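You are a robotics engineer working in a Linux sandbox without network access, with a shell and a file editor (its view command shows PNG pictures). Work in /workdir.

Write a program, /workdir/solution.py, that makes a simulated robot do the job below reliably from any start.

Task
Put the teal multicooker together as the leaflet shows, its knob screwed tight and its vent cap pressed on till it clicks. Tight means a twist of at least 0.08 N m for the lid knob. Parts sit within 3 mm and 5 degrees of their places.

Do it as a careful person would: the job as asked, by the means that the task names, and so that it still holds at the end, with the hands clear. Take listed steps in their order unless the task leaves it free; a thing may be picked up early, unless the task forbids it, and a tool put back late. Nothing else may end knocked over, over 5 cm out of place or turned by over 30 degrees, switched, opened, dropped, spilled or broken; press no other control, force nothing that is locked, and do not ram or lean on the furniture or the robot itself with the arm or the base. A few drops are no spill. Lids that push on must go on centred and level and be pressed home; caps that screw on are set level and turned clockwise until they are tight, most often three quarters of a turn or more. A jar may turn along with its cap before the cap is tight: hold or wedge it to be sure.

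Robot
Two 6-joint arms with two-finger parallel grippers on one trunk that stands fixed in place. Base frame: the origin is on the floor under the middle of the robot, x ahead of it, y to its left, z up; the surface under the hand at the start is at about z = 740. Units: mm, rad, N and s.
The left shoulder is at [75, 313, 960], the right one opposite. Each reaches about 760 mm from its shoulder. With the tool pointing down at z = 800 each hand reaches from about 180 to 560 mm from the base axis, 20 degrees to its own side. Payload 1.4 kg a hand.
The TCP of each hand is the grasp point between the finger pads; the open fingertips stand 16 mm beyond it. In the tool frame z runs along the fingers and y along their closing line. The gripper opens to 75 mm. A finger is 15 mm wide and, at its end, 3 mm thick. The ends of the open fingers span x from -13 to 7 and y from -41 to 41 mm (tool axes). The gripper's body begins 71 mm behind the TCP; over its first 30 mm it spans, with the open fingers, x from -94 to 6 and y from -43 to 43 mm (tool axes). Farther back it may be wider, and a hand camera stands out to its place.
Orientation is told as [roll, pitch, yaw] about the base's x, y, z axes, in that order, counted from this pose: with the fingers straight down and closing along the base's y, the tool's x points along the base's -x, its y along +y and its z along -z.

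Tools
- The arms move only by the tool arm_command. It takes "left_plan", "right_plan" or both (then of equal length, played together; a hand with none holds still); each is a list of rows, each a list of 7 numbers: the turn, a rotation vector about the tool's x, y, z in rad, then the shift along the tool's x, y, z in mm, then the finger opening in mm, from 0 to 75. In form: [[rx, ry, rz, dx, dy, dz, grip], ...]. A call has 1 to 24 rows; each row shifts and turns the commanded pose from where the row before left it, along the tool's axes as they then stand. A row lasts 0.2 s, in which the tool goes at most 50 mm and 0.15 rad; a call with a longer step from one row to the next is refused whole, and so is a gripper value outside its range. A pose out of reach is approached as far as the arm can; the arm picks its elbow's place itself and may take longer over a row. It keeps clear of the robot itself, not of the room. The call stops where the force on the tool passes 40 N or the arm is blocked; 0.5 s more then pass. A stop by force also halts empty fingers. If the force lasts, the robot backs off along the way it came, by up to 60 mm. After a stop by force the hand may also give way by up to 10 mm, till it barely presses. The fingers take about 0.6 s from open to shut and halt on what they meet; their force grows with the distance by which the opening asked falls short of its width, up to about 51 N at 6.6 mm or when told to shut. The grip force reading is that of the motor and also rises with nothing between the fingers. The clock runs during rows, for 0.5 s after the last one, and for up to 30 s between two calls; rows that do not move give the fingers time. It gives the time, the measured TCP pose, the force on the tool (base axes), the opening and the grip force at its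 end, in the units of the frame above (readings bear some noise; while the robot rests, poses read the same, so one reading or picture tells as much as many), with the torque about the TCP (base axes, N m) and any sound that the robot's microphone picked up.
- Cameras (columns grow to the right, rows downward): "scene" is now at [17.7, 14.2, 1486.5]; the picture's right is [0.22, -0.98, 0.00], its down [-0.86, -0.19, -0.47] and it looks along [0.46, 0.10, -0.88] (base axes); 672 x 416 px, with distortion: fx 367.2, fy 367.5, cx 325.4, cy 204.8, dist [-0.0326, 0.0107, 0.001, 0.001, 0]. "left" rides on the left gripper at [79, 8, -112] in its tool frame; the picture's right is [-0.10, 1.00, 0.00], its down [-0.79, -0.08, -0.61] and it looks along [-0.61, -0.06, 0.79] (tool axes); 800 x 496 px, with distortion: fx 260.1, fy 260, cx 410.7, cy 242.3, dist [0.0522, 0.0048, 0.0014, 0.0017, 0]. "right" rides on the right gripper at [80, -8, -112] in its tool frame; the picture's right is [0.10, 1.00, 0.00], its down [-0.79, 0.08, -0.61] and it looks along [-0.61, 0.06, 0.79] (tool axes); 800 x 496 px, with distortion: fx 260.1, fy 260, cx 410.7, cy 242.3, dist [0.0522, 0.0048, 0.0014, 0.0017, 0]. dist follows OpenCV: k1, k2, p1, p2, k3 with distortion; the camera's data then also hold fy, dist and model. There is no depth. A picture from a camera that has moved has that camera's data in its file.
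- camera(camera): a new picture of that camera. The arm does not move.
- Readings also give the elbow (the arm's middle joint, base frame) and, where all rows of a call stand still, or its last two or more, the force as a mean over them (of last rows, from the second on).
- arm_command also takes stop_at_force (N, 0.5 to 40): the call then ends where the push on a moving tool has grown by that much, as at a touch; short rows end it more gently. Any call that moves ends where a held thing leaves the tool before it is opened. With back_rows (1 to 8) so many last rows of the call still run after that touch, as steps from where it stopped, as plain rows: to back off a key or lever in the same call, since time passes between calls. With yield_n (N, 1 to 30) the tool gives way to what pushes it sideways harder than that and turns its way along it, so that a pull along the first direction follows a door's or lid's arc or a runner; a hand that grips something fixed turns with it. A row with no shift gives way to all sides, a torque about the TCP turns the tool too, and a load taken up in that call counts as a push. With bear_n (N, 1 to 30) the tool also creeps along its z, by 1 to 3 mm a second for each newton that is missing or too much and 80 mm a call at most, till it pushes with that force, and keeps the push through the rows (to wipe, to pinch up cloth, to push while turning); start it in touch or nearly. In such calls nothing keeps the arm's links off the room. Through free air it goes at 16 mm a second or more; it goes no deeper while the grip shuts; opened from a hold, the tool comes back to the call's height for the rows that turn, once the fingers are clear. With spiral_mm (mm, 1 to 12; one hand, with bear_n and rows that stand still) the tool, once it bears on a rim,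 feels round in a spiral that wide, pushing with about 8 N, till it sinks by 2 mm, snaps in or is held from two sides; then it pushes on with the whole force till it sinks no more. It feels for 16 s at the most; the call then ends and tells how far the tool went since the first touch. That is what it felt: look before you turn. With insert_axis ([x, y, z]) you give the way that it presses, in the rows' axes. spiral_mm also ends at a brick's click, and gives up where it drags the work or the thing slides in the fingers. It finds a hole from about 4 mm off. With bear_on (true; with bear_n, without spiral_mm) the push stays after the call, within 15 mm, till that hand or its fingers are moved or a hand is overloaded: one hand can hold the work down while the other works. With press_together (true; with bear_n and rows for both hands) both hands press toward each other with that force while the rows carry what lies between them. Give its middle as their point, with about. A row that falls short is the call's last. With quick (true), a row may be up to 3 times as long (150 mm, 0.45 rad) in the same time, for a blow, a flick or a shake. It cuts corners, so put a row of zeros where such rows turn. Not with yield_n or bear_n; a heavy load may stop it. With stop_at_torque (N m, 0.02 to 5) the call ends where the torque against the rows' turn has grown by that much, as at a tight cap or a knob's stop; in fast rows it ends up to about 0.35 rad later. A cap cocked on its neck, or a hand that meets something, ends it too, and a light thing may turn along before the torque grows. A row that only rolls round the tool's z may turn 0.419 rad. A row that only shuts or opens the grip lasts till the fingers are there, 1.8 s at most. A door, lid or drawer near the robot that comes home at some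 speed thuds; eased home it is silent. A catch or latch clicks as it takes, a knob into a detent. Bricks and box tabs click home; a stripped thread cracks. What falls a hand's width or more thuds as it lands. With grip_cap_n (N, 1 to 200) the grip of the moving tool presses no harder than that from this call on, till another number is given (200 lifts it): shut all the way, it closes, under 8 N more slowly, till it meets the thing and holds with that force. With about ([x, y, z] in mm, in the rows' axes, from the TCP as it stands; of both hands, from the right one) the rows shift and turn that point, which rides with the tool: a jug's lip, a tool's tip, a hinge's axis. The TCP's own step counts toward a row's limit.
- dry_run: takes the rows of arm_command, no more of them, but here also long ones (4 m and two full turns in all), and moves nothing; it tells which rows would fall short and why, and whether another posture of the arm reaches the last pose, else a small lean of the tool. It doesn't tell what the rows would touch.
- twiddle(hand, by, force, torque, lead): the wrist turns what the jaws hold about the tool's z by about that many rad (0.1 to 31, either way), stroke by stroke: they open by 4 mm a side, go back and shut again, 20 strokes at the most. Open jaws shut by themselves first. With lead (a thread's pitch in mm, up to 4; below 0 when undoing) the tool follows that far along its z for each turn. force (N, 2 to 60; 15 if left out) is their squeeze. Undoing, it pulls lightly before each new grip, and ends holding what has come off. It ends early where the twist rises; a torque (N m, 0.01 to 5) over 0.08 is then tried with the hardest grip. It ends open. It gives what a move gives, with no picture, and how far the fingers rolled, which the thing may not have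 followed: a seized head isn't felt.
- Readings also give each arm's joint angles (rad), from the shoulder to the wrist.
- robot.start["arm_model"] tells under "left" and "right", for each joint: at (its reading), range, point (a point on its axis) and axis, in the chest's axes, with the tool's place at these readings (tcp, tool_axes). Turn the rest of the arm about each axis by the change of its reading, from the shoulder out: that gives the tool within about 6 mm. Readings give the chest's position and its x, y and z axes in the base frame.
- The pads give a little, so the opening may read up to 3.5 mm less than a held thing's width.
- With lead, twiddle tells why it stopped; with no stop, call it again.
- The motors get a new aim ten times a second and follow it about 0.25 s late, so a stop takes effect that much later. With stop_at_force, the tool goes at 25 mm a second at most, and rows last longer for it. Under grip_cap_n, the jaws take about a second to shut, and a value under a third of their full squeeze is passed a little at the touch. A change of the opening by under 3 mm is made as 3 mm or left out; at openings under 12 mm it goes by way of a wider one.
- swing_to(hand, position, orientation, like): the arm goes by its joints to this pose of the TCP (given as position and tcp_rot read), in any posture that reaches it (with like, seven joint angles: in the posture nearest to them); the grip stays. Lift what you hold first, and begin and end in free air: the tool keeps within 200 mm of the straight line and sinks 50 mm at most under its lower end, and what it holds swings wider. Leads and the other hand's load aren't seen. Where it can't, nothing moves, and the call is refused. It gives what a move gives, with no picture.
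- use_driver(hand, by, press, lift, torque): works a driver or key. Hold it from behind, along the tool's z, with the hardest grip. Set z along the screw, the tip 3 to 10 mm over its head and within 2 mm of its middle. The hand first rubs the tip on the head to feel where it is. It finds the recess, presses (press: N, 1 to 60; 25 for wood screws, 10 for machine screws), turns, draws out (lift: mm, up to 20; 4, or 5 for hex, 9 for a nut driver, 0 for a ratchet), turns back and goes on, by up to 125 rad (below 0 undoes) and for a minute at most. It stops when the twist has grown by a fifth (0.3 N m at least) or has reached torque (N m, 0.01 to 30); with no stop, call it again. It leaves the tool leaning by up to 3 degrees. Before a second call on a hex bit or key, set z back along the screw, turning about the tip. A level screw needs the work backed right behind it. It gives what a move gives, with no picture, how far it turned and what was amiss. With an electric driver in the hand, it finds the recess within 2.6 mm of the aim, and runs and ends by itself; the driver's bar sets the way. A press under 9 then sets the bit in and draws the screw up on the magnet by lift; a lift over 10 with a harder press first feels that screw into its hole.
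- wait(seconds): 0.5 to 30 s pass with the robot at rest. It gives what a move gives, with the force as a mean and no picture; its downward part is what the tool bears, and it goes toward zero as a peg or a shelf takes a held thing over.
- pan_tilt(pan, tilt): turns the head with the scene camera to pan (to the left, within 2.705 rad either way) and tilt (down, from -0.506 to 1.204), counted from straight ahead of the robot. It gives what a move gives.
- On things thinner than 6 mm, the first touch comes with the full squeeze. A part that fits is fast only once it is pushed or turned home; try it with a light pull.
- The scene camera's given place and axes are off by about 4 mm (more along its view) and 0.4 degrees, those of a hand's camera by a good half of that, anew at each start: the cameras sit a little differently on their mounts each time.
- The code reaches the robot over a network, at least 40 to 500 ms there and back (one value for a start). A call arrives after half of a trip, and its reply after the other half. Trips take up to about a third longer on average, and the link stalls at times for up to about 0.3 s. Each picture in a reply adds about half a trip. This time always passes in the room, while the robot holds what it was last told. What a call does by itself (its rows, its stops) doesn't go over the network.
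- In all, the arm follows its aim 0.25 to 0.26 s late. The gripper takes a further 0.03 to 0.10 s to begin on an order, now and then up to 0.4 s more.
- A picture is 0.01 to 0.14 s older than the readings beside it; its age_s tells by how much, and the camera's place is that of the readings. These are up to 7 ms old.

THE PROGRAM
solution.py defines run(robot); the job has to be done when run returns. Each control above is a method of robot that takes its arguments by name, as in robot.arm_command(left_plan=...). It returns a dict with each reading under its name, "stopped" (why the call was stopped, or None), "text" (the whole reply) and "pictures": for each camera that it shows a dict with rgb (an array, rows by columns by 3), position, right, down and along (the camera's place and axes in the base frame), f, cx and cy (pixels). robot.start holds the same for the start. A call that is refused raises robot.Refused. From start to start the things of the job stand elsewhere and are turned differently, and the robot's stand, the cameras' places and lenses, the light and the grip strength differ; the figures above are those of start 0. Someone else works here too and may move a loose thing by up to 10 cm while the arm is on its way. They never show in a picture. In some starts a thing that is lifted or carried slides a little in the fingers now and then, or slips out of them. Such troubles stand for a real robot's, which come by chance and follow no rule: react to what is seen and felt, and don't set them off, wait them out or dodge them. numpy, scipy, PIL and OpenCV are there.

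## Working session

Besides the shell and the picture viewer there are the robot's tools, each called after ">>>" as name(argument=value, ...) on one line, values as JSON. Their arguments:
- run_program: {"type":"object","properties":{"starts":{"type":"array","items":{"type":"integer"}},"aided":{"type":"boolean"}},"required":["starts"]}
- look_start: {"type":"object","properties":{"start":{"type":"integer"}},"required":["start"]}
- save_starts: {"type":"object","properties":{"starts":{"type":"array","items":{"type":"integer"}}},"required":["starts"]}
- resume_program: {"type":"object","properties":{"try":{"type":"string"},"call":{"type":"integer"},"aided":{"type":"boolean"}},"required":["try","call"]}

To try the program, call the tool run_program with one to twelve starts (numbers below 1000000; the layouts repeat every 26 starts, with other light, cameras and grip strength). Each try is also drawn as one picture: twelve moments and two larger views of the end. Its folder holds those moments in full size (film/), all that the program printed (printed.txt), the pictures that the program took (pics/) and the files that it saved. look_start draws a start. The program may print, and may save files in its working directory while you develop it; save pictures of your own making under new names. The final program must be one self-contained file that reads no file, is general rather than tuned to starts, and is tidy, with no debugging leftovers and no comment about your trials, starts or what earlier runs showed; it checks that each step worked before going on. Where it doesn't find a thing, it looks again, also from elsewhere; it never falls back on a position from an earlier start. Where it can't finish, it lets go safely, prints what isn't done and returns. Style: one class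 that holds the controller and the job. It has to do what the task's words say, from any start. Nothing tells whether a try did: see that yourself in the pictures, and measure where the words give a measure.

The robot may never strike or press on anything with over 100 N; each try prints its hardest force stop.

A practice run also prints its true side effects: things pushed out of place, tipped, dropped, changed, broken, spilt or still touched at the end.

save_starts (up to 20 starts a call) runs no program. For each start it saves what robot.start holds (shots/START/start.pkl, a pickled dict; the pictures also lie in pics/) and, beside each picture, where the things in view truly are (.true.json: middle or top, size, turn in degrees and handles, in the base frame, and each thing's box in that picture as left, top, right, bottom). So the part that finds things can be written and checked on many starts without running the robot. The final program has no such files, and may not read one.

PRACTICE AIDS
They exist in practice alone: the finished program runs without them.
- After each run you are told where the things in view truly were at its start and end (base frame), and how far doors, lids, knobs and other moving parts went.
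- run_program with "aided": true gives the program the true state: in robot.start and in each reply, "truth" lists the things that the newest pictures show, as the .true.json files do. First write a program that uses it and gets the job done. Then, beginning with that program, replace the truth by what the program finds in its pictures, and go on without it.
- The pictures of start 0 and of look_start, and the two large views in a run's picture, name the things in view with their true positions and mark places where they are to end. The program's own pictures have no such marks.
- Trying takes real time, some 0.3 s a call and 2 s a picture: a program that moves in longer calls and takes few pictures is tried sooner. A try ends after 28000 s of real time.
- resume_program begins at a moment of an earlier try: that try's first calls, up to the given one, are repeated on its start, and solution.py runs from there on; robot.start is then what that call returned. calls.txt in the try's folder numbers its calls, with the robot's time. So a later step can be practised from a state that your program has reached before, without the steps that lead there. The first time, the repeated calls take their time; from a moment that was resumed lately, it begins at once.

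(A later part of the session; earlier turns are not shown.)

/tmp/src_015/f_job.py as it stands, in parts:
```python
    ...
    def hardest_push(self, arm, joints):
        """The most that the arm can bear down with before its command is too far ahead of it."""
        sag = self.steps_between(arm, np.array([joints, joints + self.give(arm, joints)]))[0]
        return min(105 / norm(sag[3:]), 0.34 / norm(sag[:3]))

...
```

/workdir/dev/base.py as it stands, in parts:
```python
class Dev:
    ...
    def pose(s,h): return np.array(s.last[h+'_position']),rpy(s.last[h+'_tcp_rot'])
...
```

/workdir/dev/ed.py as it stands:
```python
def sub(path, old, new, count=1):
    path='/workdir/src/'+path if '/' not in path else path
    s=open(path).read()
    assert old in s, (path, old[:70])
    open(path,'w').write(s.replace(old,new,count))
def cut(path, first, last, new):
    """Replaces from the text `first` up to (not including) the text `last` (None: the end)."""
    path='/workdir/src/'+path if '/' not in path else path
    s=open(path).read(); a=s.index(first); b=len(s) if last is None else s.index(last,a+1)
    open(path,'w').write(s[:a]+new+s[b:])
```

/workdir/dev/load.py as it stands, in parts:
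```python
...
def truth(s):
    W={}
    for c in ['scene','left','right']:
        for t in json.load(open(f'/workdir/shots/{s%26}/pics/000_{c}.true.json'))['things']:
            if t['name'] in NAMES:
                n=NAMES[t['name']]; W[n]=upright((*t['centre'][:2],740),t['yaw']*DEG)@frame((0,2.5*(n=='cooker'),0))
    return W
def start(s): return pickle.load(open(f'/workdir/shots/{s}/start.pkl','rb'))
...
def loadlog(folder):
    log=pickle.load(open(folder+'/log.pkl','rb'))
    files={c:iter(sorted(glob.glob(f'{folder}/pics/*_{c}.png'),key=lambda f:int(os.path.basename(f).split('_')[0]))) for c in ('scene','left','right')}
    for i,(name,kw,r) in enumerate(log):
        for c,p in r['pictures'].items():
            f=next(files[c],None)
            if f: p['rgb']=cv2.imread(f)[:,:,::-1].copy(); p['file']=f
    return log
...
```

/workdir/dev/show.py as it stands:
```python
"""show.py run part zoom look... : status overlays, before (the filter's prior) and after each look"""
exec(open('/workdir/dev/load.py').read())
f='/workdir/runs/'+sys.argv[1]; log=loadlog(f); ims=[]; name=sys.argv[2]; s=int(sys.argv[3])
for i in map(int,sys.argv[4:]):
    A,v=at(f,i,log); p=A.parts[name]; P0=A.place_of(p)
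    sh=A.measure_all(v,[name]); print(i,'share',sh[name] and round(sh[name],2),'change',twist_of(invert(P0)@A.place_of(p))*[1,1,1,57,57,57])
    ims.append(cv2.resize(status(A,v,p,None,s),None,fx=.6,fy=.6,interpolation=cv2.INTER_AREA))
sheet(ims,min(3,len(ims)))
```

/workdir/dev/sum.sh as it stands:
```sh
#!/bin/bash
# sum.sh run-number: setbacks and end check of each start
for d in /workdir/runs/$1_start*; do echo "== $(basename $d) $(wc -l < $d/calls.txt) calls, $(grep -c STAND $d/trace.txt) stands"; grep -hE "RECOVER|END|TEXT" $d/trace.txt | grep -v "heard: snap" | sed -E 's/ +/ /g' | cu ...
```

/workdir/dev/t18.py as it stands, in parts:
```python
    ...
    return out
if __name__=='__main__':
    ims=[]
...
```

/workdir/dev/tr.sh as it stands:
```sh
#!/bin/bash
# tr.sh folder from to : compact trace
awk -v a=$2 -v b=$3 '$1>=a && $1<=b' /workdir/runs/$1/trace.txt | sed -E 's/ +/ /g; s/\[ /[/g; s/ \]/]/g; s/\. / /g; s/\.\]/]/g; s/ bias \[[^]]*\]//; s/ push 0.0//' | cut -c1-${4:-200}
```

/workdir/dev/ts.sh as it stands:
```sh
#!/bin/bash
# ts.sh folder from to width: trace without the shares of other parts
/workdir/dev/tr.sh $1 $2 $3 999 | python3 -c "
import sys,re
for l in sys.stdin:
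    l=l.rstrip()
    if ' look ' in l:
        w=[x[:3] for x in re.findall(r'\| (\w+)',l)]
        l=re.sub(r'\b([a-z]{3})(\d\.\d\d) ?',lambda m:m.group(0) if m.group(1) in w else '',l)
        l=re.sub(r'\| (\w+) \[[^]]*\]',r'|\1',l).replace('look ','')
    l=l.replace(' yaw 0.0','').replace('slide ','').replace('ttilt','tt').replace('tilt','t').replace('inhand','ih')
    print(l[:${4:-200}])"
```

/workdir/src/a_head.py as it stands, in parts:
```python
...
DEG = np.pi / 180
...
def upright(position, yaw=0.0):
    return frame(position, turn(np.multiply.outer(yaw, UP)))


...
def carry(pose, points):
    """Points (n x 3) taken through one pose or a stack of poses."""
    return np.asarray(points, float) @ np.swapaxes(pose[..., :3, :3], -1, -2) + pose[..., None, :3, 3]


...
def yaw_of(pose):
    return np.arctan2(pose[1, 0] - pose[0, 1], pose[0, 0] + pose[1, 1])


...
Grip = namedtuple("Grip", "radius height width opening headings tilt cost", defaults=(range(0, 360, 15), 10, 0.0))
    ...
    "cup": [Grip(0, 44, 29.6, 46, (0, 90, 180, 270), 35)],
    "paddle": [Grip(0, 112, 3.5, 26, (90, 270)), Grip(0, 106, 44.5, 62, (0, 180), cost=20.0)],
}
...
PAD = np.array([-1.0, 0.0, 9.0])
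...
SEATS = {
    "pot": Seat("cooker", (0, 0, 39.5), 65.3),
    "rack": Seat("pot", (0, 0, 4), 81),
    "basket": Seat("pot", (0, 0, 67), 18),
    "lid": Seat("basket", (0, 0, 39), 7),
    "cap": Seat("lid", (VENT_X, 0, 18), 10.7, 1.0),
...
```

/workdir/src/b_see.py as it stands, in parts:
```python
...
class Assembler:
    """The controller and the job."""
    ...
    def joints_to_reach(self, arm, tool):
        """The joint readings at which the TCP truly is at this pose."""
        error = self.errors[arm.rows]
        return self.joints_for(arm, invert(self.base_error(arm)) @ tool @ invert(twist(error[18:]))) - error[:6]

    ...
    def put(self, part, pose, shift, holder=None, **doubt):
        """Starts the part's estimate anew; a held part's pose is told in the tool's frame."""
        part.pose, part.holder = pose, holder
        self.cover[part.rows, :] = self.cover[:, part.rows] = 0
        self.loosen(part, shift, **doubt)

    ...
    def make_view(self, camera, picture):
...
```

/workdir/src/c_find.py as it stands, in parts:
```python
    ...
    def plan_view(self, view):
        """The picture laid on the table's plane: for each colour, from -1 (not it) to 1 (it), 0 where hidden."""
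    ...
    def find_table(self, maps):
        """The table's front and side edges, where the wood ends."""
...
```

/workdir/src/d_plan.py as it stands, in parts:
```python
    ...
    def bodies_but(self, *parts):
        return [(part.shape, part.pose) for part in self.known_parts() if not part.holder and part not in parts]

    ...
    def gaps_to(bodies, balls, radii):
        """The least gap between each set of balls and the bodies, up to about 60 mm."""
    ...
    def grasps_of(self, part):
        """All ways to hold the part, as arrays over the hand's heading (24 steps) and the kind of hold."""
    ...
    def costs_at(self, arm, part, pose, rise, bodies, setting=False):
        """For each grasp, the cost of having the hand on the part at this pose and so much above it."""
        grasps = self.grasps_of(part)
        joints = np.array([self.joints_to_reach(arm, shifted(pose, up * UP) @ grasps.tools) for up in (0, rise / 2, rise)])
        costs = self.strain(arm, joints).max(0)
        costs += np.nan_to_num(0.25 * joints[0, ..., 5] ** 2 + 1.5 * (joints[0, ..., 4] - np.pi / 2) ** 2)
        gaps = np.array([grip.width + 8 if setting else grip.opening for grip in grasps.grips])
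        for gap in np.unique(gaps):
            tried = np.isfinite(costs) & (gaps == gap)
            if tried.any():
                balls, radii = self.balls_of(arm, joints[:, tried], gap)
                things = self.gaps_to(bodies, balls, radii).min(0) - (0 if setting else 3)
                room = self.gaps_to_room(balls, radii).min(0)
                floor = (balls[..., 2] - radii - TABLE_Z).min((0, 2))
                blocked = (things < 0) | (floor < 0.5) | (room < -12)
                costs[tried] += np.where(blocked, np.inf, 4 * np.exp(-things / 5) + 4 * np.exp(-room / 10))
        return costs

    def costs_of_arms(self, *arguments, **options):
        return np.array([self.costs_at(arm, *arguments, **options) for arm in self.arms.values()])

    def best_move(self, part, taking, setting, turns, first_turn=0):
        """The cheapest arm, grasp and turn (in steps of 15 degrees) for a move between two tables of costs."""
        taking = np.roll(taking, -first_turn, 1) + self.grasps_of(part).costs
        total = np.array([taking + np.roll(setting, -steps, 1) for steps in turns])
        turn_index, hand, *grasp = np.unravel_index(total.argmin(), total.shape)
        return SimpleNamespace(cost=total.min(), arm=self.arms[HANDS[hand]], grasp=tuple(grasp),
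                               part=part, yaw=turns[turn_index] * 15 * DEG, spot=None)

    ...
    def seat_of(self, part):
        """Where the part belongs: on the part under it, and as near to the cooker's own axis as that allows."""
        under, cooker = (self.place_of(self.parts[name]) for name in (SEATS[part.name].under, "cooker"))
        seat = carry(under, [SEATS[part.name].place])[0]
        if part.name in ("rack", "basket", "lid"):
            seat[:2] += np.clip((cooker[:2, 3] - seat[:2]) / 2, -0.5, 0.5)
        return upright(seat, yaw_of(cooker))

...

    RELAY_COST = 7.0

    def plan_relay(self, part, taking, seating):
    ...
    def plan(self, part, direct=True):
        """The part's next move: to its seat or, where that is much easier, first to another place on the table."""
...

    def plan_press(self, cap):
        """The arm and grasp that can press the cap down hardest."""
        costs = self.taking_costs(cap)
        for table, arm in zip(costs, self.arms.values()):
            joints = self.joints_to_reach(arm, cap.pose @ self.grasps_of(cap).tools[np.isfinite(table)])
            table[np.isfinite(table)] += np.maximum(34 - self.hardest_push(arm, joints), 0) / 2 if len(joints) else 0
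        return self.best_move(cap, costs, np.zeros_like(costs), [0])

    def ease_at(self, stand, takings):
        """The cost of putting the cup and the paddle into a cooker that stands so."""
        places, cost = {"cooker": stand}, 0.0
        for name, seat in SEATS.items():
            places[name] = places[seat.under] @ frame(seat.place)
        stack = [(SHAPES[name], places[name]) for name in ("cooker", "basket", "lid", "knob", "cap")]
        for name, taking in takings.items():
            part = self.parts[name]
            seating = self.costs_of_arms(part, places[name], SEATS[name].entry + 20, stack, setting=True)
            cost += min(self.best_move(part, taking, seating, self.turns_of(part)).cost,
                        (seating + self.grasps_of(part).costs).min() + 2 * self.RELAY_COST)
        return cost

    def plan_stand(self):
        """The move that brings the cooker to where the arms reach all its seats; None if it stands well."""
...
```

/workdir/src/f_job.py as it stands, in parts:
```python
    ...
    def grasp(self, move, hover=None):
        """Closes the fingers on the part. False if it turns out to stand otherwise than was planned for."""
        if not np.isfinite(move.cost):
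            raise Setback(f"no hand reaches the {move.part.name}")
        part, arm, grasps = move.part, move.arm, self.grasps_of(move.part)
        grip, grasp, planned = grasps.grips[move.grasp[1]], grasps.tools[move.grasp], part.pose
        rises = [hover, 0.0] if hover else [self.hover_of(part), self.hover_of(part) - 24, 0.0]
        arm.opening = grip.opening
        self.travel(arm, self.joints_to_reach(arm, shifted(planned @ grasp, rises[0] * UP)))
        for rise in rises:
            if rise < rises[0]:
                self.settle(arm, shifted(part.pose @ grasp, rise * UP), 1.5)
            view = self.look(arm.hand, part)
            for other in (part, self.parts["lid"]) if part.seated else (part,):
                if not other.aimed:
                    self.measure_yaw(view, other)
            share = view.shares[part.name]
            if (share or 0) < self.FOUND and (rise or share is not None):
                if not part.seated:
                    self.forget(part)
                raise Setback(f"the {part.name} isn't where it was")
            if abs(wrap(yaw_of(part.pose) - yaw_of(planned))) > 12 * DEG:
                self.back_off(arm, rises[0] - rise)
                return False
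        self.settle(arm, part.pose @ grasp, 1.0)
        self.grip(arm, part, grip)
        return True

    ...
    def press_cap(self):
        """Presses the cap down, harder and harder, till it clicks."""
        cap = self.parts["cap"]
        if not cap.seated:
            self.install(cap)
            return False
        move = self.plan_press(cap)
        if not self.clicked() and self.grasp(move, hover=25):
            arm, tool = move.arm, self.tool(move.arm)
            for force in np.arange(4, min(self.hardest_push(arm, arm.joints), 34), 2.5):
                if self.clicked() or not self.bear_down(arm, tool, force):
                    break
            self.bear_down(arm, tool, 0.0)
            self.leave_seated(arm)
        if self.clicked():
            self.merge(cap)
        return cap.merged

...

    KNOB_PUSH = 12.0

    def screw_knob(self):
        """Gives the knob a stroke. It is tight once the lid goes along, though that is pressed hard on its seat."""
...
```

>>> run_program(starts=[1,2,4,6,7,8,9,10], aided=true)

```text
start 1: the program ran to its end; ended at 790 s after 538 calls; force stops 0; side effects: none; picture: runs/020_start1/film.png
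truly, at the start (base frame, mm): mini multicooker middle [500.0, 148.0, 792.0], turned 4.0 degrees; inner pot middle [425.0, 359.0, 782.0], turned -77.0 degrees; steam rack middle [635.0, -114.0, 765.0], turned -106.0 degrees; steamer basket middle [619.0, 361.0, 763.0], turned -35.0 degrees; steel lid middle [461.0, -156.0, 763.0], turned -16.0 degrees; drip cup middle [375.0, 493.0, 766.0], turned -80.0 degrees; rice paddle middle [443.0, 542.0, 807.0], turned 55.0 degrees; vent cap middle [680.0, 1.0, 749.0], turned 158.0 degrees; lid knob middle [514.0, -349.0, 755.0], turned -16.0 degrees
truly, at the end (base frame, mm): mini multicooker middle [447.0, 145.0, 792.0], turned 44.0 degrees; inner pot middle [444.0, 145.0, 822.0], turned -109.0 degrees; steamer basket middle [444.0, 146.0, 870.0], turned -99.0 degrees; steel lid middle [444.0, 147.0, 909.0], turned 45.0 degrees; drip cup middle [371.0, 73.0, 801.0], turned -45.0 degrees; rice paddle middle [519.0, 218.0, 842.0], turned 43.0 degrees; vent cap middle [475.0, 177.0, 913.0], turned 173.0 degrees; lid knob middle [444.0, 147.0, 935.0], turned 29.0 degrees
The multicooker is together.

start 2: the program ran to its end; ended at 834 s after 487 calls; force stops 0; side effects: none; picture: runs/020_start2/film.png
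truly, at the start (base frame, mm): mini multicooker middle [387.0, 113.0, 792.0], turned 103.0 degrees; inner pot middle [364.0, 380.0, 782.0], turned -87.0 degrees; steam rack middle [581.0, 27.0, 765.0], turned -179.0 degrees; steamer basket middle [573.0, 352.0, 763.0], turned -89.0 degrees; steel lid middle [354.0, -171.0, 763.0], turned -17.0 degrees; drip cup middle [504.0, 500.0, 766.0], turned -60.0 degrees; rice paddle middle [363.0, 546.0, 807.0], turned 37.0 degrees; vent cap middle [508.0, -81.0, 749.0], turned 34.0 degrees; lid knob middle [550.0, -196.0, 755.0], turned -1.0 degrees
truly, at the end (base frame, mm): mini multicooker middle [387.0, 113.0, 792.0], turned 103.0 degrees; inner pot middle [384.0, 114.0, 822.0], turned -142.0 degrees; steamer basket middle [383.0, 113.0, 870.0], turned -141.0 degrees; steel lid middle [383.0, 113.0, 909.0], turned 104.0 degrees; drip cup middle [409.0, 12.0, 801.0], turned -76.0 degrees; rice paddle middle [361.0, 214.0, 842.0], turned 102.0 degrees; vent cap middle [373.0, 155.0, 913.0], turned 18.0 degrees; lid knob middle [383.0, 113.0, 935.0], turned 45.0 degrees
The multicooker is together.

start 4: the program ran to its end; ended at 807 s after 511 calls; force stops 0; side effects: none; picture: runs/020_start4/film.png
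truly, at the start (base frame, mm): mini multicooker middle [473.0, 136.0, 792.0], turned -10.0 degrees; inner pot middle [377.0, 373.0, 782.0], turned 8.0 degrees; steam rack middle [565.0, -176.0, 765.0], turned 76.0 degrees; steamer basket middle [559.0, 351.0, 763.0], turned -81.0 degrees; steel lid middle [371.0, -119.0, 763.0], turned 97.0 degrees; drip cup middle [437.0, 559.0, 766.0], turned 102.0 degrees; rice paddle middle [521.0, 559.0, 807.0], turned -94.0 degrees; vent cap middle [446.0, -257.0, 749.0], turned 84.0 degrees; lid knob middle [511.0, -332.0, 755.0], turned 2.0 degrees; rice cooker plug middle [574.0, 770.0, 963.0], turned 90.0 degrees
truly, at the end (base frame, mm): mini multicooker middle [425.0, 144.0, 792.0], turned 29.0 degrees; inner pot middle [423.0, 146.0, 822.0], turned -7.0 degrees; steamer basket middle [424.0, 147.0, 870.0], turned -112.0 degrees; steel lid middle [424.0, 146.0, 909.0], turned 29.0 degrees; drip cup middle [334.0, 96.0, 801.0], turned 119.0 degrees; rice paddle middle [515.0, 196.0, 842.0], turned -152.0 degrees; vent cap middle [462.0, 167.0, 913.0], turned 113.0 degrees; lid knob middle [424.0, 146.0, 935.0], turned 61.0 degrees
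The multicooker is together.

start 6: the program ran to its end; ended at 1388 s after 626 calls; force stops 0; side effects: none; picture: runs/020_start6/film.png
truly, at the start (base frame, mm): mini multicooker middle [396.0, 50.0, 792.0], turned -58.0 degrees; inner pot middle [310.0, 351.0, 782.0], turned -176.0 degrees; steam rack middle [538.0, -189.0, 765.0], turned -101.0 degrees; steamer basket middle [557.0, 305.0, 763.0], turned 92.0 degrees; steel lid middle [410.0, -375.0, 763.0], turned -128.0 degrees; drip cup middle [428.0, 472.0, 766.0], turned -67.0 degrees; rice paddle middle [613.0, 99.0, 807.0], turned 126.0 degrees; vent cap middle [432.0, -159.0, 749.0], turned 140.0 degrees; lid knob middle [591.0, -329.0, 755.0], turned 128.0 degrees; rice cooker cord middle [604.0, 688.0, 922.0]
truly, at the end (base frame, mm): mini multicooker middle [395.0, 50.0, 792.0], turned -58.0 degrees; inner pot middle [396.0, 51.0, 822.0], turned 151.0 degrees; steamer basket middle [397.0, 51.0, 870.0], turned 30.0 degrees; steel lid middle [398.0, 50.0, 909.0], turned -58.0 degrees; drip cup middle [343.0, 139.0, 801.0], turned -149.0 degrees; rice paddle middle [626.0, 7.0, 750.0], turned 134.0 degrees; vent cap middle [420.0, 13.0, 913.0], turned 129.0 degrees; lid knob middle [398.0, 50.0, 935.0], turned 174.0 degrees
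Setback: the paddle slipped out of the fingers.
Setback: the paddle can't be found.
Setback: the paddle can't be found.
Setback: the paddle can't be found.
Setback: the paddle can't be found.
Setback: the paddle can't be found.
Not done: putting the paddle in its place.

start 7: the program ran to its end; ended at 777 s after 475 calls; force stops 0; side effects: none; picture: runs/020_start7/film.png
truly, at the start (base frame, mm): mini multicooker middle [464.0, 65.0, 792.0], turned 5.0 degrees; inner pot middle [362.0, 343.0, 782.0], turned 99.0 degrees; steam rack middle [541.0, -244.0, 765.0], turned -86.0 degrees; steamer basket middle [538.0, 285.0, 763.0], turned -96.0 degrees; steel lid middle [351.0, -169.0, 763.0], turned 27.0 degrees; drip cup middle [579.0, 417.0, 766.0], turned 154.0 degrees; rice paddle middle [494.0, 432.0, 807.0], turned -149.0 degrees; vent cap middle [379.0, -333.0, 749.0], turned -29.0 degrees; lid knob middle [482.0, -101.0, 755.0], turned -20.0 degrees; rice cooker cord middle [604.0, 688.0, 922.0]
truly, at the end (base frame, mm): mini multicooker middle [334.0, 86.0, 792.0], turned -76.0 degrees; inner pot middle [335.0, 86.0, 822.0], turned 70.0 degrees; steamer basket middle [335.0, 86.0, 870.0], turned -133.0 degrees; steel lid middle [337.0, 86.0, 909.0], turned -77.0 degrees; drip cup middle [311.0, 186.0, 801.0], turned 14.0 degrees; rice paddle middle [362.0, -15.0, 842.0], turned -75.0 degrees; vent cap middle [346.0, 44.0, 913.0], turned 25.0 degrees; lid knob middle [337.0, 86.0, 935.0], turned 6.0 degrees
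The multicooker is together.

start 8: the program ran to its end; ended at 824 s after 581 calls; force stops 0; side effects: none; picture: runs/020_start8/film.png
truly, at the start (base frame, mm): mini multicooker middle [510.0, 109.0, 792.0], turned -92.0 degrees; inner pot middle [405.0, 363.0, 782.0], turned 143.0 degrees; steam rack middle [592.0, -112.0, 765.0], turned 69.0 degrees; steamer basket middle [579.0, 339.0, 763.0], turned -90.0 degrees; steel lid middle [381.0, -158.0, 763.0], turned -94.0 degrees; drip cup middle [504.0, 507.0, 766.0], turned 40.0 degrees; rice paddle middle [396.0, 548.0, 807.0], turned 48.0 degrees; vent cap middle [459.0, -292.0, 749.0], turned 135.0 degrees; lid knob middle [618.0, -243.0, 755.0], turned 91.0 degrees
truly, at the end (base frame, mm): mini multicooker middle [510.0, 109.0, 792.0], turned -92.0 degrees; inner pot middle [513.0, 108.0, 822.0], turned 122.0 degrees; steamer basket middle [512.0, 109.0, 870.0], turned -133.0 degrees; steel lid middle [513.0, 109.0, 909.0], turned -93.0 degrees; drip cup middle [516.0, 213.0, 801.0], turned -94.0 degrees; rice paddle middle [509.0, 6.0, 842.0], turned 90.0 degrees; vent cap middle [511.0, 66.0, 913.0], turned 178.0 degrees; lid knob middle [513.0, 109.0, 935.0], turned 133.0 degrees
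The multicooker is together.

start 9: the program ran to its end; ended at 950 s after 504 calls; force stops 0; side effects: none; picture: runs/020_start9/film.png
truly, at the start (base frame, mm): mini multicooker middle [426.0, 110.0, 792.0], turned -99.0 degrees; inner pot middle [442.0, 365.0, 782.0], turned -94.0 degrees; steam rack middle [486.0, -323.0, 765.0], turned 107.0 degrees; steamer basket middle [334.0, 524.0, 763.0], turned 180.0 degrees; steel lid middle [472.0, -165.0, 763.0], turned 92.0 degrees; drip cup middle [559.0, 445.0, 766.0], turned 137.0 degrees; rice paddle middle [448.0, 470.0, 807.0], turned 104.0 degrees; vent cap middle [598.0, -235.0, 749.0], turned 147.0 degrees; lid knob middle [295.0, -275.0, 755.0], turned 25.0 degrees
truly, at the end (base frame, mm): mini multicooker middle [426.0, 110.0, 792.0], turned -99.0 degrees; inner pot middle [428.0, 109.0, 822.0], turned -134.0 degrees; steamer basket middle [428.0, 109.0, 870.0], turned 78.0 degrees; steel lid middle [429.0, 109.0, 909.0], turned -99.0 degrees; drip cup middle [446.0, 213.0, 801.0], turned -9.0 degrees; rice paddle middle [414.0, 7.0, 842.0], turned 81.0 degrees; vent cap middle [422.0, 67.0, 913.0], turned -159.0 degrees; lid knob middle [429.0, 109.0, 935.0], turned 77.0 degrees
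The multicooker is together.

start 10: the program ran to its end; ended at 789 s after 633 calls; force stops 0; side effects: none; picture: runs/020_start10/film.png
truly, at the start (base frame, mm): mini multicooker middle [569.0, 118.0, 792.0], turned -85.0 degrees; inner pot middle [366.0, 197.0, 782.0], turned -123.0 degrees; steam rack middle [594.0, -102.0, 765.0], turned -83.0 degrees; steamer basket middle [531.0, 399.0, 763.0], turned -71.0 degrees; steel lid middle [386.0, -114.0, 763.0], turned -97.0 degrees; drip cup middle [680.0, 502.0, 766.0], turned 133.0 degrees; rice paddle middle [419.0, 526.0, 807.0], turned -137.0 degrees; vent cap middle [516.0, -199.0, 749.0], turned 85.0 degrees; lid knob middle [479.0, -252.0, 755.0], turned 64.0 degrees
truly, at the end (base frame, mm): mini multicooker middle [569.0, 118.0, 792.0], turned -85.0 degrees; inner pot middle [571.0, 118.0, 822.0], turned -112.0 degrees; steamer basket middle [570.0, 117.0, 870.0], turned -114.0 degrees; steel lid middle [569.0, 116.0, 909.0], turned -115.0 degrees; drip cup middle [680.0, 502.0, 766.0], turned 133.0 degrees; rice paddle middle [419.0, 526.0, 807.0], turned -137.0 degrees; vent cap middle [551.0, 77.0, 914.0], turned 59.0 degrees; lid knob middle [479.0, -252.0, 755.0], turned 64.0 degrees
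Setback: the cap isn't where it was.
Setback: the cap isn't where it was.
Setback: the cap isn't where it was.
Not done: pressing the cap on, putting the knob in its place, screwing the knob tight, setting the lid straight, putting the cup in its place, putting the paddle in its place.
```

```bash
cd /workdir; dev/sum.sh 020 170 8; grep -E "TAKE|INSERT|STAND|RECOVER|FORGET|TEXT" runs/020_start10/trace.txt | sed -E 's/ +/ /g' | cut -c1-110 | head -24
```

```text
== 020_start1 538 calls, 1 stands
538 END pot[2.2 +0] rac[3.3 +1] bas[1.5 +0] lid[1.3 +0 y+0] cap[1.3 +0] kno[1.3 +0] cup[1.6 +0 y+1] pad[1.5 +0 y-1]
== 020_start10 633 calls, 0 stands
181 RECOVER the cap isn't where it was
188 RECOVER the cap isn't where it was
196 RECOVER the cap isn't where it was
633 END pot[0.5 +0] rac[1.5 +1] bas[1.9 +0] lid[3.3 +0 y-29] cap[24.3 +1] kno[381.6 -180] cup[303.8 -35 y+38] pad[536.3 -35 y-52]
Not done: pressing the cap on, putting the knob in its place, screwing the knob tight, setting the l
== 020_start2 487 calls, 1 stands
487 END pot[1.7 +0] rac[2.5 +1] bas[1.7 +0] lid[1.7 +0 y+0] cap[2.0 +0] kno[1.7 +0] cup[1.4 +0 y+0] pad[0.3 +0 y-1]
== 020_start4 511 calls, 1 stands
511 END pot[0.8 +0] rac[4.0 +1] bas[0.8 +0] lid[0.3 +0 y+0] cap[0.5 +0] kno[0.3 +0] cup[1.2 +0 y+0] pad[0.7 +0 y-1]
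== 020_start6 626 calls, 0 stands
433 TEXT stopped in row 2 (left hand): the held thing left the tool; the commanded pose is now the measured one ['stopped in row 2 (left hand): the held thing left the to
433 RECOVER the paddle slipped out of the fingers
471 RECOVER the paddle can't be found
509 RECOVER the paddle can't be found
547 RECOVER the paddle can't be found
585 RECOVER the paddle can't be found
623 RECOVER the paddle can't be found
626 END pot[1.2 +0] rac[1.7 +1] bas[0.3 +0] lid[1.6 +0 y+0] cap[1.8 +0] kno[1.6 +0] cup[1.1 +0 y-1] pad[179.2 -92 y+12 t94]
Not done: putting the paddle in its place.
== 020_start7 475 calls, 1 stands
475 END pot[1.5 +0] rac[2.5 +1] bas[1.5 +0] lid[0.8 +0 y+0] cap[1.2 +0] kno[0.8 +0] cup[1.5 +0 y+0] pad[0.8 +0 y+1]
== 020_start8 581 calls, 1 stands
581 END pot[1.0 +0] rac[3.1 +1] bas[0.5 +0] lid[0.5 +0 y+0] cap[0.2 +0] kno[0.5 +0] cup[0.2 +0 y-2] pad[1.0 +0 y+1]
== 020_start9 504 calls, 1 stands
504 END pot[0.8 +0] rac[0.6 +1] bas[0.8 +0] lid[0.8 +0 y+0] cap[0.3 +0] kno[0.8 +0] cup[1.4 +0 y+0] pad[1.8 +0 y+0]
 8 TAKE pot left cost 5.5 heading 345 kind 1 tilt 24 spot None yaw 105 t 11
 22 INSERT pot
 41 TAKE rack left cost 10.3 heading 315 kind 0 tilt 46 spot None yaw 105 t 20
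 58 INSERT rack
 99 TAKE basket left cost 5.6 heading 30 kind 1 tilt 24 spot None yaw 60 t 27
112 INSERT basket
134 TAKE lid left cost 7.8 heading 15 kind 0 tilt 32 spot None yaw 0 t 35
140 TAKE lid left cost 5.6 heading 60 kind 0 tilt 32 spot None yaw 0 t 36
155 INSERT lid
176 TAKE cap right cost 9.4 heading 45 kind 0 tilt 51 spot None yaw 75 t 43
181 FORGET cap
181 RECOVER the cap isn't where it was
184 TAKE cap right cost 9.3 heading 45 kind 0 tilt 51 spot None yaw 75 t 45
188 FORGET cap
188 RECOVER the cap isn't where it was
191 TAKE cap right cost 9.3 heading 45 kind 0 tilt 51 spot None yaw 75 t 47
196 FORGET cap
196 RECOVER the cap isn't where it was
199 TAKE cap right cost 9.2 heading 45 kind 0 tilt 51 spot None yaw 75 t 49
211 INSERT cap
236 TAKE cap left cost 16.3 heading 330 kind 0 tilt 32 spot None yaw 0 t 55
253 TAKE cap left cost 16.4 heading 330 kind 0 tilt 32 spot None yaw 0 t 58
270 TAKE cap left cost 16.3 heading 330 kind 0 tilt 32 spot None yaw 0 t 59
284 TAKE cap left cost 16.4 heading 330 kind 0 tilt 32 spot None yaw 0 t 61
```

```bash
cd /workdir && for s in 1 4 8; do echo "== $s"; a=$(grep -n "INSERT rack" runs/020_start$s/trace.txt | head -1 | cut -d: -f2 | awk '{print $1}'); b=$(grep "TAKE basket" runs/020_start$s/trace.txt | head -1 | awk '{print $1}'); dev/ts.sh 020_start$s $((b-12)) $((b-3)) 250 | sed -E 's/\|cooker[^|]*//' ; done
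```

```text
== 1
125 r miss [-2.3 -3.5 -2.9] push -2.0 off [-2.3 -4.2 71.1] t 0.8
126 r miss [-2.5 -1.4 1] off [-2.4 -2.1 52.1] t 0.3
127 r miss [0.4 -0.1 3.9] off [0.4 -0.8 35] t 0.2
128 r miss [1.1 -0.6 0.3] off [1.2 -1.3 11.4] t 0.2
129 r miss [-0.1 -0.3 0.7] off [-0.1 -1 4.7] t 0.4
130 r miss [1.5 3.6 5.7] off [1.6 2.9 0.7] t 0.6
131 r miss [1.7 1.9 1.6] push -0.0 off [3.2 4.8 2.4] t 1.1
132 right coo0.58 |rack off [3.6 4.6 1.7] t 1.0 ih [24 0.1 39.6] [-0.2 0.9 0] ERR [0.1 4.1 4.7] tt 1 
132 LETGO
133 fingers 27.8 27.9
== 4
103 r miss [0.1 -1.6 -0.2] off [0.1 -1.6 34.5] t 0.1
104 r miss [-0.5 0.2 2.6] off [-0.5 0.2 17.3] t 0.1
105 r miss [-1.1 0.3 0.5] off [-1.1 0.3 4.5] t 0.0
106 r miss [-0.3 0.1 0.4] off [-0.3 0.1 3.4] t 0.0
107 r miss [1.9 3 6.2] off [1.9 3 1.2] t 0.8
108 r miss [0 4.3 5.5] push -2.5 off [0 4.3 0.5] t 0.8
109 r miss [1.2 0.8 1.3] push -0.0 off [1.3 5.1 1.8] t 1.0
110 right coo0.60 |rack off [2.1 4.2 1.1] t 0.9 ih [24.3 0.2 39.2] [0.7 0.3 0.9] ERR [1 4.7 3.9] tt 1 
110 LETGO
111 fingers 27.9 27.8
== 8
 71 r miss [-0.6 0 3.2] off [-0.6 0 58] t 0.2
 72 r miss [-0.6 -0.1 4.3] off [-0.6 -0.1 39.2] t 0.2
 73 r miss [-0.4 0.5 0.8] off [-0.4 0.5 15.7] t 0.2
 74 r miss [-0.2 -0.6 1] off [-0.2 -0.6 5] t 0.1
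 75 r miss [3.2 1.4 5.8] off [3.2 1.4 0.8] t 0.9
 76 r miss [2.3 1.7 5.1] push -2.5 off [2.3 1.7 0.1] t 0.6
 77 r miss [1 0.2 0.9] push -0.0 off [3.3 1.9 1] t 0.8
 78 right coo0.60 |rack off [1.1 3.2 1.4] t 0.8 ih [25.2 0 39.5] [-0.1 0.2 -0.1] ERR [4.1 0.8 4.2] tt 1 
 78 LETGO
 79 fingers 27.9 27.9
```

```bash
cd /workdir && dev/ts.sh 020_start10 176 181 200;  dev/ts.sh 020_start10 230 270 170
```

```text
176 scene 
176 TAKE cap right cost 9.4 heading 45 kind 0 t 51 spot None yaw 75 t 43
177 travel right [7.4 55.3 210.6 -26.9 210.5 -49.7]
178 right cap0.98 |cap ERR [-2.1 4.2 -0.1] tt 0
179 r miss [-2.2 0.7 0]
180 r miss [-0.7 -0.1 -1.5]
181 right |cap ERR [-2.2 4.1 -0.1] tt 0
181 FORGET cap
181 RECOVER the cap isn't where it was
230 r miss [0.9 0.9 6.5] off [0.9 0.9 2.5] t 1.1
231 r miss [0.3 0.3 4.6] push -2.5 off [0.3 0.3 0.6] t 0.7
232 r miss [2.1 -1 2.4] push -0.0 off [2.4 -0.7 3] t 1.2
233 right coo0.60 cap0.85 |cap off [1.2 0.6 2.3] t 1.1 ih [8.3 -0.2 16.2] [0.5 -0.5 0] ERR [-1.1 4.8 1.6] tt 1 |cooker ERR [-1.8 4.9 2.4] tt 0 dyaw 0
233 LETGO
234 fingers 31.7 31.6
236 right coo0.77 lid0.69 cap0.98 |cooker ERR [-1.6 4.6 2.4] tt 0 dyaw 0 |lid off [-0.3 0.7 0.1] t 0.1 yaw 0.9 ERR [-1.6 3.7 0.5] tt 0 dyaw 2 |cap off [0.3 1.3 1] t 0.1 E
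236 TAKE cap left cost 16.3 heading 330 kind 0 t 32 spot None yaw 0 t 55
238 travel left [40.2 74.6 94.6 80.6 174.2 -26.4]
239 left cap0.96 |cap off [-0.9 0.3 1.3] t 0.0 ERR [-2.3 3.3 0.7] tt 0
240 l miss [0.1 1.1 -4] push -0.0
241 l miss [-0.3 0.5 -4.5] push -0.0
242 l miss [0.3 -0.1 -0.6] push -0.0
243 left cap0.91 |cap off [-0.9 0.2 1.3] t 0.0 ERR [-2.3 3.1 0.7] tt 0
244 fingers 0 18.7
245 left cap0.82 |cap off [-1.7 -0.5 1.7] t 0.0 ih [5.8 -0.6 19.2] [-0 0 -0] ERR [-2.1 3.3 1.2] tt 0
246 l miss [-2.6 0.3 -2.5] push -4.0 off [-4.3 -0.2 -0.8] t 0.7
247 l miss [-3.3 0.7 -4.2] push -6.5 off [-5 0.2 -2.5] t 0.9
248 l miss [-3.4 0.8 -5] push -9.0 off [-5.1 0.3 -3.3] t 0.9
249 l miss [-4.8 1.3 -6.3] push -11.5 off [-6.5 0.9 -4.6] t 1.3
250 l miss [-1.5 0.9 0] push -0.0 off [-3.2 0.5 1.8] t 0.5
250 LETGO
251 fingers 31.7 32.0
253 left lid0.85 cap0.97 |cooker ERR [-1.9 3.9 2.4] tt 0 dyaw 0 |lid off [-0.7 0.7 0.2] t 0.1 yaw 0.7 ERR [-0.4 3.8 0.6] tt 0 dyaw 3 |cap off [-1.5 -0.6 0.7] t 0.1 ERR [-
253 TAKE cap left cost 16.4 heading 330 kind 0 t 32 spot None yaw 0 t 58
254 travel left [41 73.6 96.4 79.7 174.1 -25.8]
255 left cap0.95 |cap off [-1.5 -0.7 0.7] t 0.1 ERR [-0.6 2.9 0.1] tt 0
256 l miss [0.2 1.3 -3.5] push -0.0
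257 l miss [-0.9 -0.4 -2.6] push -0.0
258 l miss [-0.3 -0.7 0.2] push -0.0
259 left cap0.87 |cap off [-1.4 -0.9 0.6] t 0.1 ERR [-0.6 2.8 0.1] tt 0
260 l miss [-0.2 -0.5 0.2] push -0.0
261 fingers 0 18.7
262 left cap0.85 |cap off [-2 -1.8 0.9] t 0.2 ih [7.1 -0.5 22.1] [0 0 -0] ERR [0.8 2.6 0.3] tt 0
263 l miss [-0.9 0.9 -2.5] push -4.0 off [-2.9 -0.9 -1.6] t 0.4
264 l miss [-1.1 0.4 -3.9] push -6.5 off [-3 -1.4 -3.1] t 0.3
265 l miss [-1.6 1 -4.5] push -9.0 off [-3.6 -0.8 -3.7] t 0.5
266 l miss [-2.8 1.9 -6.2] push -11.5 off [-4.7 0 -5.3] t 1.0
267 l miss [0.2 0.4 2.2] push -0.0 off [-1.7 -1.5 3.1] t 0.3
267 LETGO
268 fingers 31.7 31.6
270 left lid0.84 cap0.97 |cooker ERR [-2 3.6 2.4] tt 0 dyaw 0 |lid off [-1.1 0.6 0.2] t 0.1 yaw 0.5 ERR [-0.9 4.4 0.6] tt 0 dyaw 5 |cap off [-2.5 -0.9 0.7] t 0.1 ERR [-0.
270 TAKE cap left cost 16.3 heading 330 kind 0 t 32 spot None yaw 0 t 59
```

```bash
cd /workdir && for d in runs/020_start* runs/018_start0 runs/016_start*; do echo -n "$(basename $d) "; grep -B3 -A1 "heard: snap" $d/trace.txt | grep -oE "push -[0-9.]+" | tail -1 | tr '\n' ' '; grep -c "TAKE cap" $d/trace.txt; done; python3 dev/show.py 020_start10 cap 4 178 181 203; dev/ts.sh 020_start6 415 434 200
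```

```text
020_start1 push -14.0 2
020_start10 28
020_start2 push -14.0 2
020_start4 push -21.5 2
020_start6 push -26.5 2
020_start7 push -14.0 2
020_start8 push -14.0 2
020_start9 push -16.5 2
018_start0 push -14.0 2
016_start3 push -14.0 2
016_start5 push -19.0 2
178 share 0.98 change [1.7 0.1 0.  0.  0.  0. ]
181 share None change [-0.  -0.1  0.   0.   0.   0. ]
203 share 0.96 change [0.  0.2 0.  0.  0.  0. ]
415 l miss [1 -1.4 5] off [1 -1.4 -0] t 0.4 yaw -0.1
416 l miss [0.5 -0.1 0.7] push -0.0 off [1.5 -1.5 0.7] t 0.5
417 left coo0.63 cup0.75 |cup off [0.4 -2.2 0.7] t 0.5 yaw 0.3 ih [26.8 0.3 44] [-1.4 0.7 -0.8] ERR [-4.2 0.8 0.4] tt 1 dyaw 1 |cooker ERR [-5 3 2.4] tt 0 dyaw -0
417 LETGO
418 fingers 42.1 42.0
420 left coo0.73 cup0.74 |cooker ERR [-5 3 2.4] tt 0 dyaw -0 |cup off [1.2 -1.9 0] t 0.0 yaw -1.1 ERR [-4.2 2 -0.2] tt 0 dyaw -0
422 scene 
422 TAKE paddle left cost 31.6 heading 180 kind 1 t 32 spot None yaw 180 t 96
423 travel left [32 100.7 60.2 98.3 188.6 -58.3]
424 left pad0.73 |paddle ERR [-3 2.2 0.1] tt 0 dyaw 0
425 l miss [3 2.7 2.3] push -0.0
426 l miss [0.2 1.1 -3.7] push -0.0
427 l miss [0.3 0.3 0.6] push -0.0
428 left pad0.66 |paddle ERR [-2.6 1.8 0.1] tt 0 dyaw 2
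429 l miss [-0.4 -0.1 -0.7] push -0.0
430 left pad0.63 |paddle ERR [-2.9 2 0.1] tt 0 dyaw 2
431 fingers 0 44.3
432 left pad0.72 |paddle ih [56.2 -0.1 99] [-0.1 0.3 -0.1] ERR [-2.9 2 -0.3] tt 0 dyaw 2
433 TEXT stopped in row 2 (left hand): the held thing left the tool; the commanded pose is now the measured one ['stopped in row 2 (left hand): the held thing left the tool; the commanded pose is now 
433 RECOVER the paddle slipped out of the fingers
```

View /workdir/v.png

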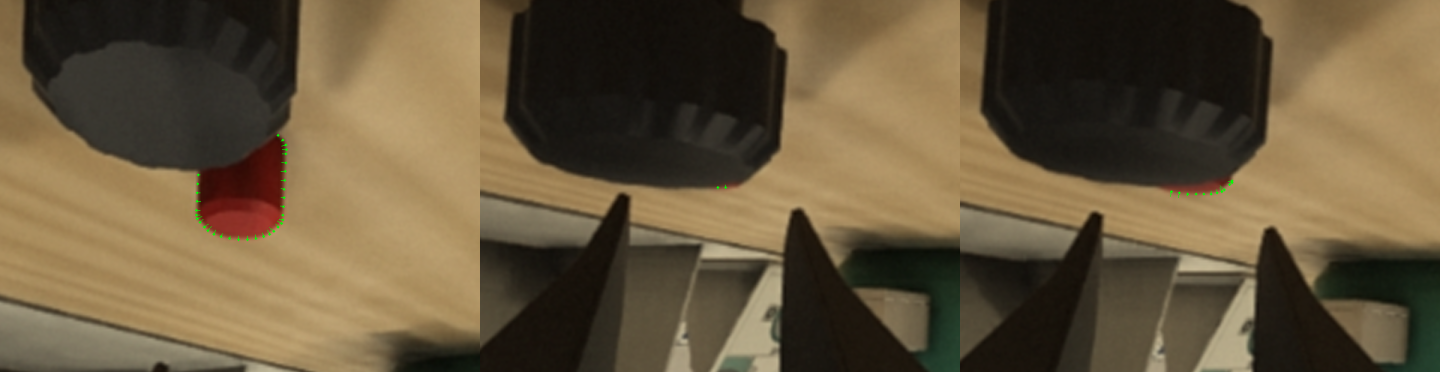

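```bash
cd /workdir && cat > /tmp/e.py <<'EOF'
exec(open('/workdir/dev/ed.py').read())
# paddle: skewed face grasps instead of the edge grasp
cut('a_head.py','''    "paddle": [Grip(0, 112''','''}\nLID_BY''','''    "paddle": [Grip(0, 112, 3.5, 26, (90, 270)), Grip(0, 112, 3.5, 44, (60, 75, 105, 120, 240, 255, 285, 300), cost=12.0)],
''')
# sight line
sub('d_plan.py','''                costs[tried] += np.where(blocked, np.inf, 4 * np.exp(-things / 5) + 4 * np.exp(-room / 10))
''','''                costs[tried] += np.where(blocked, np.inf, 4 * np.exp(-things / 5) + 4 * np.exp(-room / 10))
        if not setting:
            sight = carry(pose @ grasps.tools[np.isfinite(costs)], np.linspace(arm.mount[:3, 3], PAD, 10)[:7])
            costs[np.isfinite(costs)] += 3 * (self.gaps_to(bodies, sight, 0.0) < 8)
''')
cut('d_plan.py','    def plan_press','    def ease_at','''    def plan_press(self, pose, bodies):
        """The arm and grasp that can best press the cap down at this pose."""
        cap = self.parts["cap"]
        costs = self.costs_of_arms(cap, pose, 25, bodies)
        for table, arm in zip(costs, self.arms.values()):
            joints = self.joints_to_reach(arm, pose @ self.grasps_of(cap).tools[np.isfinite(table)])
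            table[np.isfinite(table)] += np.maximum(self.CAP_PUSH - self.hardest_push(arm, joints), 0) if len(joints) else 0
        return self.best_move(cap, costs, np.zeros_like(costs), [0])

''')
sub('d_plan.py','''    RELAY_COST = 7.0
''','''    RELAY_COST, CAP_PUSH, KNOB_PUSH = 7.0, 34.0, 12.0
''')
sub('d_plan.py','''"""The cost of putting the cup and the paddle into a cooker that stands so."""
        places, cost = {"cooker": stand}, 0.0''','''"""The cost of pressing the cap and of putting the cup and the paddle into a cooker that stands so."""
        places = {"cooker": stand}''')
sub('d_plan.py','''        for name, taking in takings.items():
            part = self.parts[name]''','''        cost = 2 * self.plan_press(places["cap"], stack[:3]).cost
        for name, taking in takings.items():
            part = self.parts[name]''')
sub('f_job.py','''    KNOB_PUSH = 12.0

''','')
sub('f_job.py','move = self.plan_press(cap)','move = self.plan_press(cap.pose, self.bodies_but(cap))')
sub('f_job.py','min(self.hardest_push(arm, arm.joints), 34), 2.5)','min(self.hardest_push(arm, arm.joints), self.CAP_PUSH) + 1, 2.5)')
sub('f_job.py','''if (share or 0) < self.FOUND and (rise or share is not None):''','''if (share or 0) < self.FOUND and (rise == rises[0] or share is not None):''')
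EOF
python3 /tmp/e.py; cat > dev/t22.py <<'EOF'
exec(open('/workdir/dev/load.py').read())
def setup(s):
    st=start(s); A=Assembler(SimpleNamespace(start=st)); W=truth(s)
    v=A.make_view('scene',st['pictures']['scene']); A.bounds=A.find_table(A.plan_view(v))
    for n,P in W.items(): A.put(A.parts[n],P,1.0)
    return A
if __name__=='__main__':
  for s in map(int,sys.argv[1:]):
    A=setup(s); t=time.time(); c=A.parts['cooker']; m=A.plan_stand(); P=c.pose if m.spot is None else m.spot@upright((0,0,0),m.yaw)
    o='%2d front %d cooker %s %4.0f -> %s %4.0f cost %.1f'%(s,A.bounds.front,c.pose[:2,3].round(),yaw_of(c.pose)/DEG,'stay       ' if m.spot is None else P[:2,3].round(),yaw_of(P)/DEG,m.cost)
    c.pose=P
    for n in SEATS:
        p=A.parts[n]
        if p.pose is None: o+=' %s?'%n[:3]; p.pose=A.seat_of(p); p.seated=True; continue
        try:
            m=A.plan(p); o+=' %s%s%s %.0f t%.0f%s'%(m.part.name[:3],'*' if m.spot is not None else '','k1' if n=='paddle' and m.grasp[1]>=len(A.TILTS) else '',m.cost,A.TILTS[m.grasp[1]%len(A.TILTS)]/DEG,m.arm.hand[0])
        except Setback as e: o+=' %s NONE'%n
        p.pose=A.seat_of(p); p.seated=True
        if n=='cap':
            m=A.plan_press(p.pose,A.bodies_but(p)); o+=' (%.0fN)'%A.hardest_push(m.arm,A.joints_to_reach(m.arm,p.pose@A.grasps_of(p).tools[m.grasp]))
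    print(o.replace('.]',']').replace('. ',' '),flush=True)
EOF
(python3 dev/t22.py $(seq 0 12) > /tmp/a.txt 2>&1 & python3 dev/t22.py $(seq 13 25) > /tmp/b.txt 2>&1; wait); cat /tmp/a.txt /tmp/b.txt
```

```text
 0 front 270 cooker [416 123]   -3 -> [405 150]   45 cost 32.9 pot 4 t8l rac 5 t32r bas 4 t16l lid 5 t40l cap 7 t46r (39N) kno 3 t16l cup 5 t40l pad 4 t16l
 1 front 307 cooker [500 150]    4 -> [412 120]  -60 cost 46.2 pot 4 t8l rac 6 t32r bas 4 t24l lid 5 t32r cap 10 t51r (35N) kno 5 t40r cup 5 t40l paddle NONE
 2 front 257 cooker [385 112]  103 -> stay         103 cost 25.8 pot 4 t8l rac 6 t32l bas 4 t16l lid 5 t24l cap 6 t32r (46N) kno 5 t32r cup* 15 t32l pad 4 t8l
 3 front 310 cooker [525  36]   -7 -> [415  60]   75 cost 31.4 pot 4 t16l rac 4 t32r bas 4 t24l lid 6 t24r cap 6 t32r (36N) kno 4 t32r cup* 15 t40l pad 4 t16l
 4 front 260 cooker [473 138]  -10 -> [365 120]  -60 cost 31.4 pot 4 t8l rac 4 t24r bas 4 t16l lid 7 t-8l cap 5 t24r (40N) kno 4 t32r cup 5 t40l pad 6 t32l
 5 front 220 cooker [441 -12]  174 -> [330   0]   90 cost 28.6 pot 4 t8l rac 3 t16r bas 4 t16l lid 4 t16r cap 5 t16r (42N) kno 3 t16r cup 5 t40r pad 4 t16l
 6 front 212 cooker [398  51]  -58 -> stay         -58 cost 37.4 pot 4 t8l rac 4 t24r bas 4 t16l lid 4 t24r cap 5 t24r (33N) kno 4 t24r cup 4 t40l padk1 21 t60r
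 7 front 207 cooker [464  67]    5 -> [330  90]  -90 cost 32.7 pot 4 t8l rac 4 t24r bas 4 t16l lid 6 t24r cap 4 t16r (43N) kno 4 t24r cup 7 t40l pad 5 t8l
 8 front 265 cooker [512 109]  -92 -> [400 120] -135 cost 38.5 pot 4 t8l rac 5 t32r bas 4 t16l lid 5 t24l cap 5 t24r (41N) kno 5 t32r cup 14 t-8l pad 4 t8l
 9 front 217 cooker [428 110]  -99 -> stay         -99 cost 19.2 pot 5 t16l rac 5 t32r bas 4 t16l lid* 15 t8r cap 6 t32r (35N) kno 5 t40l cup 6 t40l pad 4 t16l
10 front 262 cooker [571 118]  -85 -> [488  90]   45 cost 66.2 pot 5 t16l rac 6 t40r bas 4 t16l lid 9 t16l cap 8 t46r (26N) kno 6 t40r cup 8 t51l pad 8 t24l
11 front 217 cooker [414 138] -153 -> [360 120]  -60 cost 33.4 pot 4 t8l rac 4 t24r bas 4 t16l lid 4 t16l cap 5 t24r (41N) kno 4 t24l cup 7 t46l pad 6 t16l
12 front 267 cooker [465  27] -174 -> [372 -60] -120 cost 33.4 pot 5 t16l rac 4 t24r bas 4 t24l lid 3 t16r cap 4 t16r (46N) kno 3 t16r cup 6 t40l pad 8 t40l
13 front 220 cooker [445 137]   22 -> stay          22 cost 20.8 pot 4 t8l rac 6 t40r bas 4 t16l lid* 15 t8r cap 8 t46r (34N) kno 4 t16l cup 5 t40l pad 5 t24l
14 front 220 cooker [420 103]  -90 -> stay         -90 cost 30.2 pot 4 t8l rac 4 t32r bas 4 t16l lid 5 t16l cap 6 t24r (35N) kno 4 t24l pad* 15 t24l pad 5 t24l
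15 front 215 cooker [364  83]   29 -> stay          29 cost 29.5 pot 4 t8l rac 4 t24r bas 4 t16l lid 8 t-16r cap 6 t32r (40N) kno 5 t32r cup 13 t-8l pad 4 t24l
16 front 207 cooker [410  88]    2 -> [330  60]  -75 cost 41.9 pot 4 t8l rac 4 t24r bas 4 t8l lid 4 t16r cap 5 t16r (39N) kno 4 t24r cup 5 t40l pad*k1 30 t40l
17 front 217 cooker [436  75]  136 -> [330  30] -105 cost 31.9 pot 4 t8l rac 4 t16r bas 4 t16l lid 3 t16r cap 4 t16r (41N) kno 4 t16r cup 9 t32l pad 4 t16l
18 front 222 cooker [450 -30]  -90 -> [330 -30] -120 cost 30.5 pot 5 t16l rac 3 t16r bas 4 t16l lid 5 t0r cap 6 t40r (48N) kno 3 t16r cup 7 t40l pad 4 t16l
19 front 217 cooker [484 161]   10 -> [390 150]   45 cost 30.6 pot 4 t8l rac 5 t32r bas 4 t16l lid 5 t8l cap 7 t32l (41N) kno 5 t40r cup 6 t40l pad 3 t16l
20 front 215 cooker [459 127] -165 -> [360 120]   90 cost 40.7 pot 4 t8l rac 4 t24r bas 4 t16l lid 4 t24l cap 6 t32r (48N) kno 4 t32r cup* 16 t24l pad 4 t8l
21 front 260 cooker [474  74]   -3 -> [365   0] -120 cost 30.4 pot 5 t16l rac 4 t24r bas 4 t16l lid 4 t16r cap 5 t24r (41N) kno 4 t16r cup 6 t40l pad 4 t24l
22 front 215 cooker [458  66] -162 -> [330  90]   60 cost 47.4 pot 4 t8l rac 4 t24r bas 4 t16l lid 5 t16l cap 5 t32r (46N) kno 5 t32r cup NONE pad 10 t51l
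23 front 217 cooker [485  69] -177 -> [330  90]  -90 cost 29.7 pot 4 t8l rac 4 t24r bas 4 t16l lid 7 t-16r cap 4 t16r (43N) kno 4 t24r cup 5 t40l pad 3 t16l
24 front 212 cooker [374 135]  174 -> [330  90]  -60 cost 29.8 pot 4 t8l rac 4 t24r bas 4 t8l lid 4 t16l cap 6 t32r (42N) kno 4 t24r cup 5 t40l pad 4 t16l
25 front 152 cooker [433  85] -100 -> [330  30]  135 cost 60.9 pot 10 t51r rac 4 t24r basket NONE lid 4 t16r cap 10 t51r (35N) kno 4 t32r cup NONE paddle NONE
```

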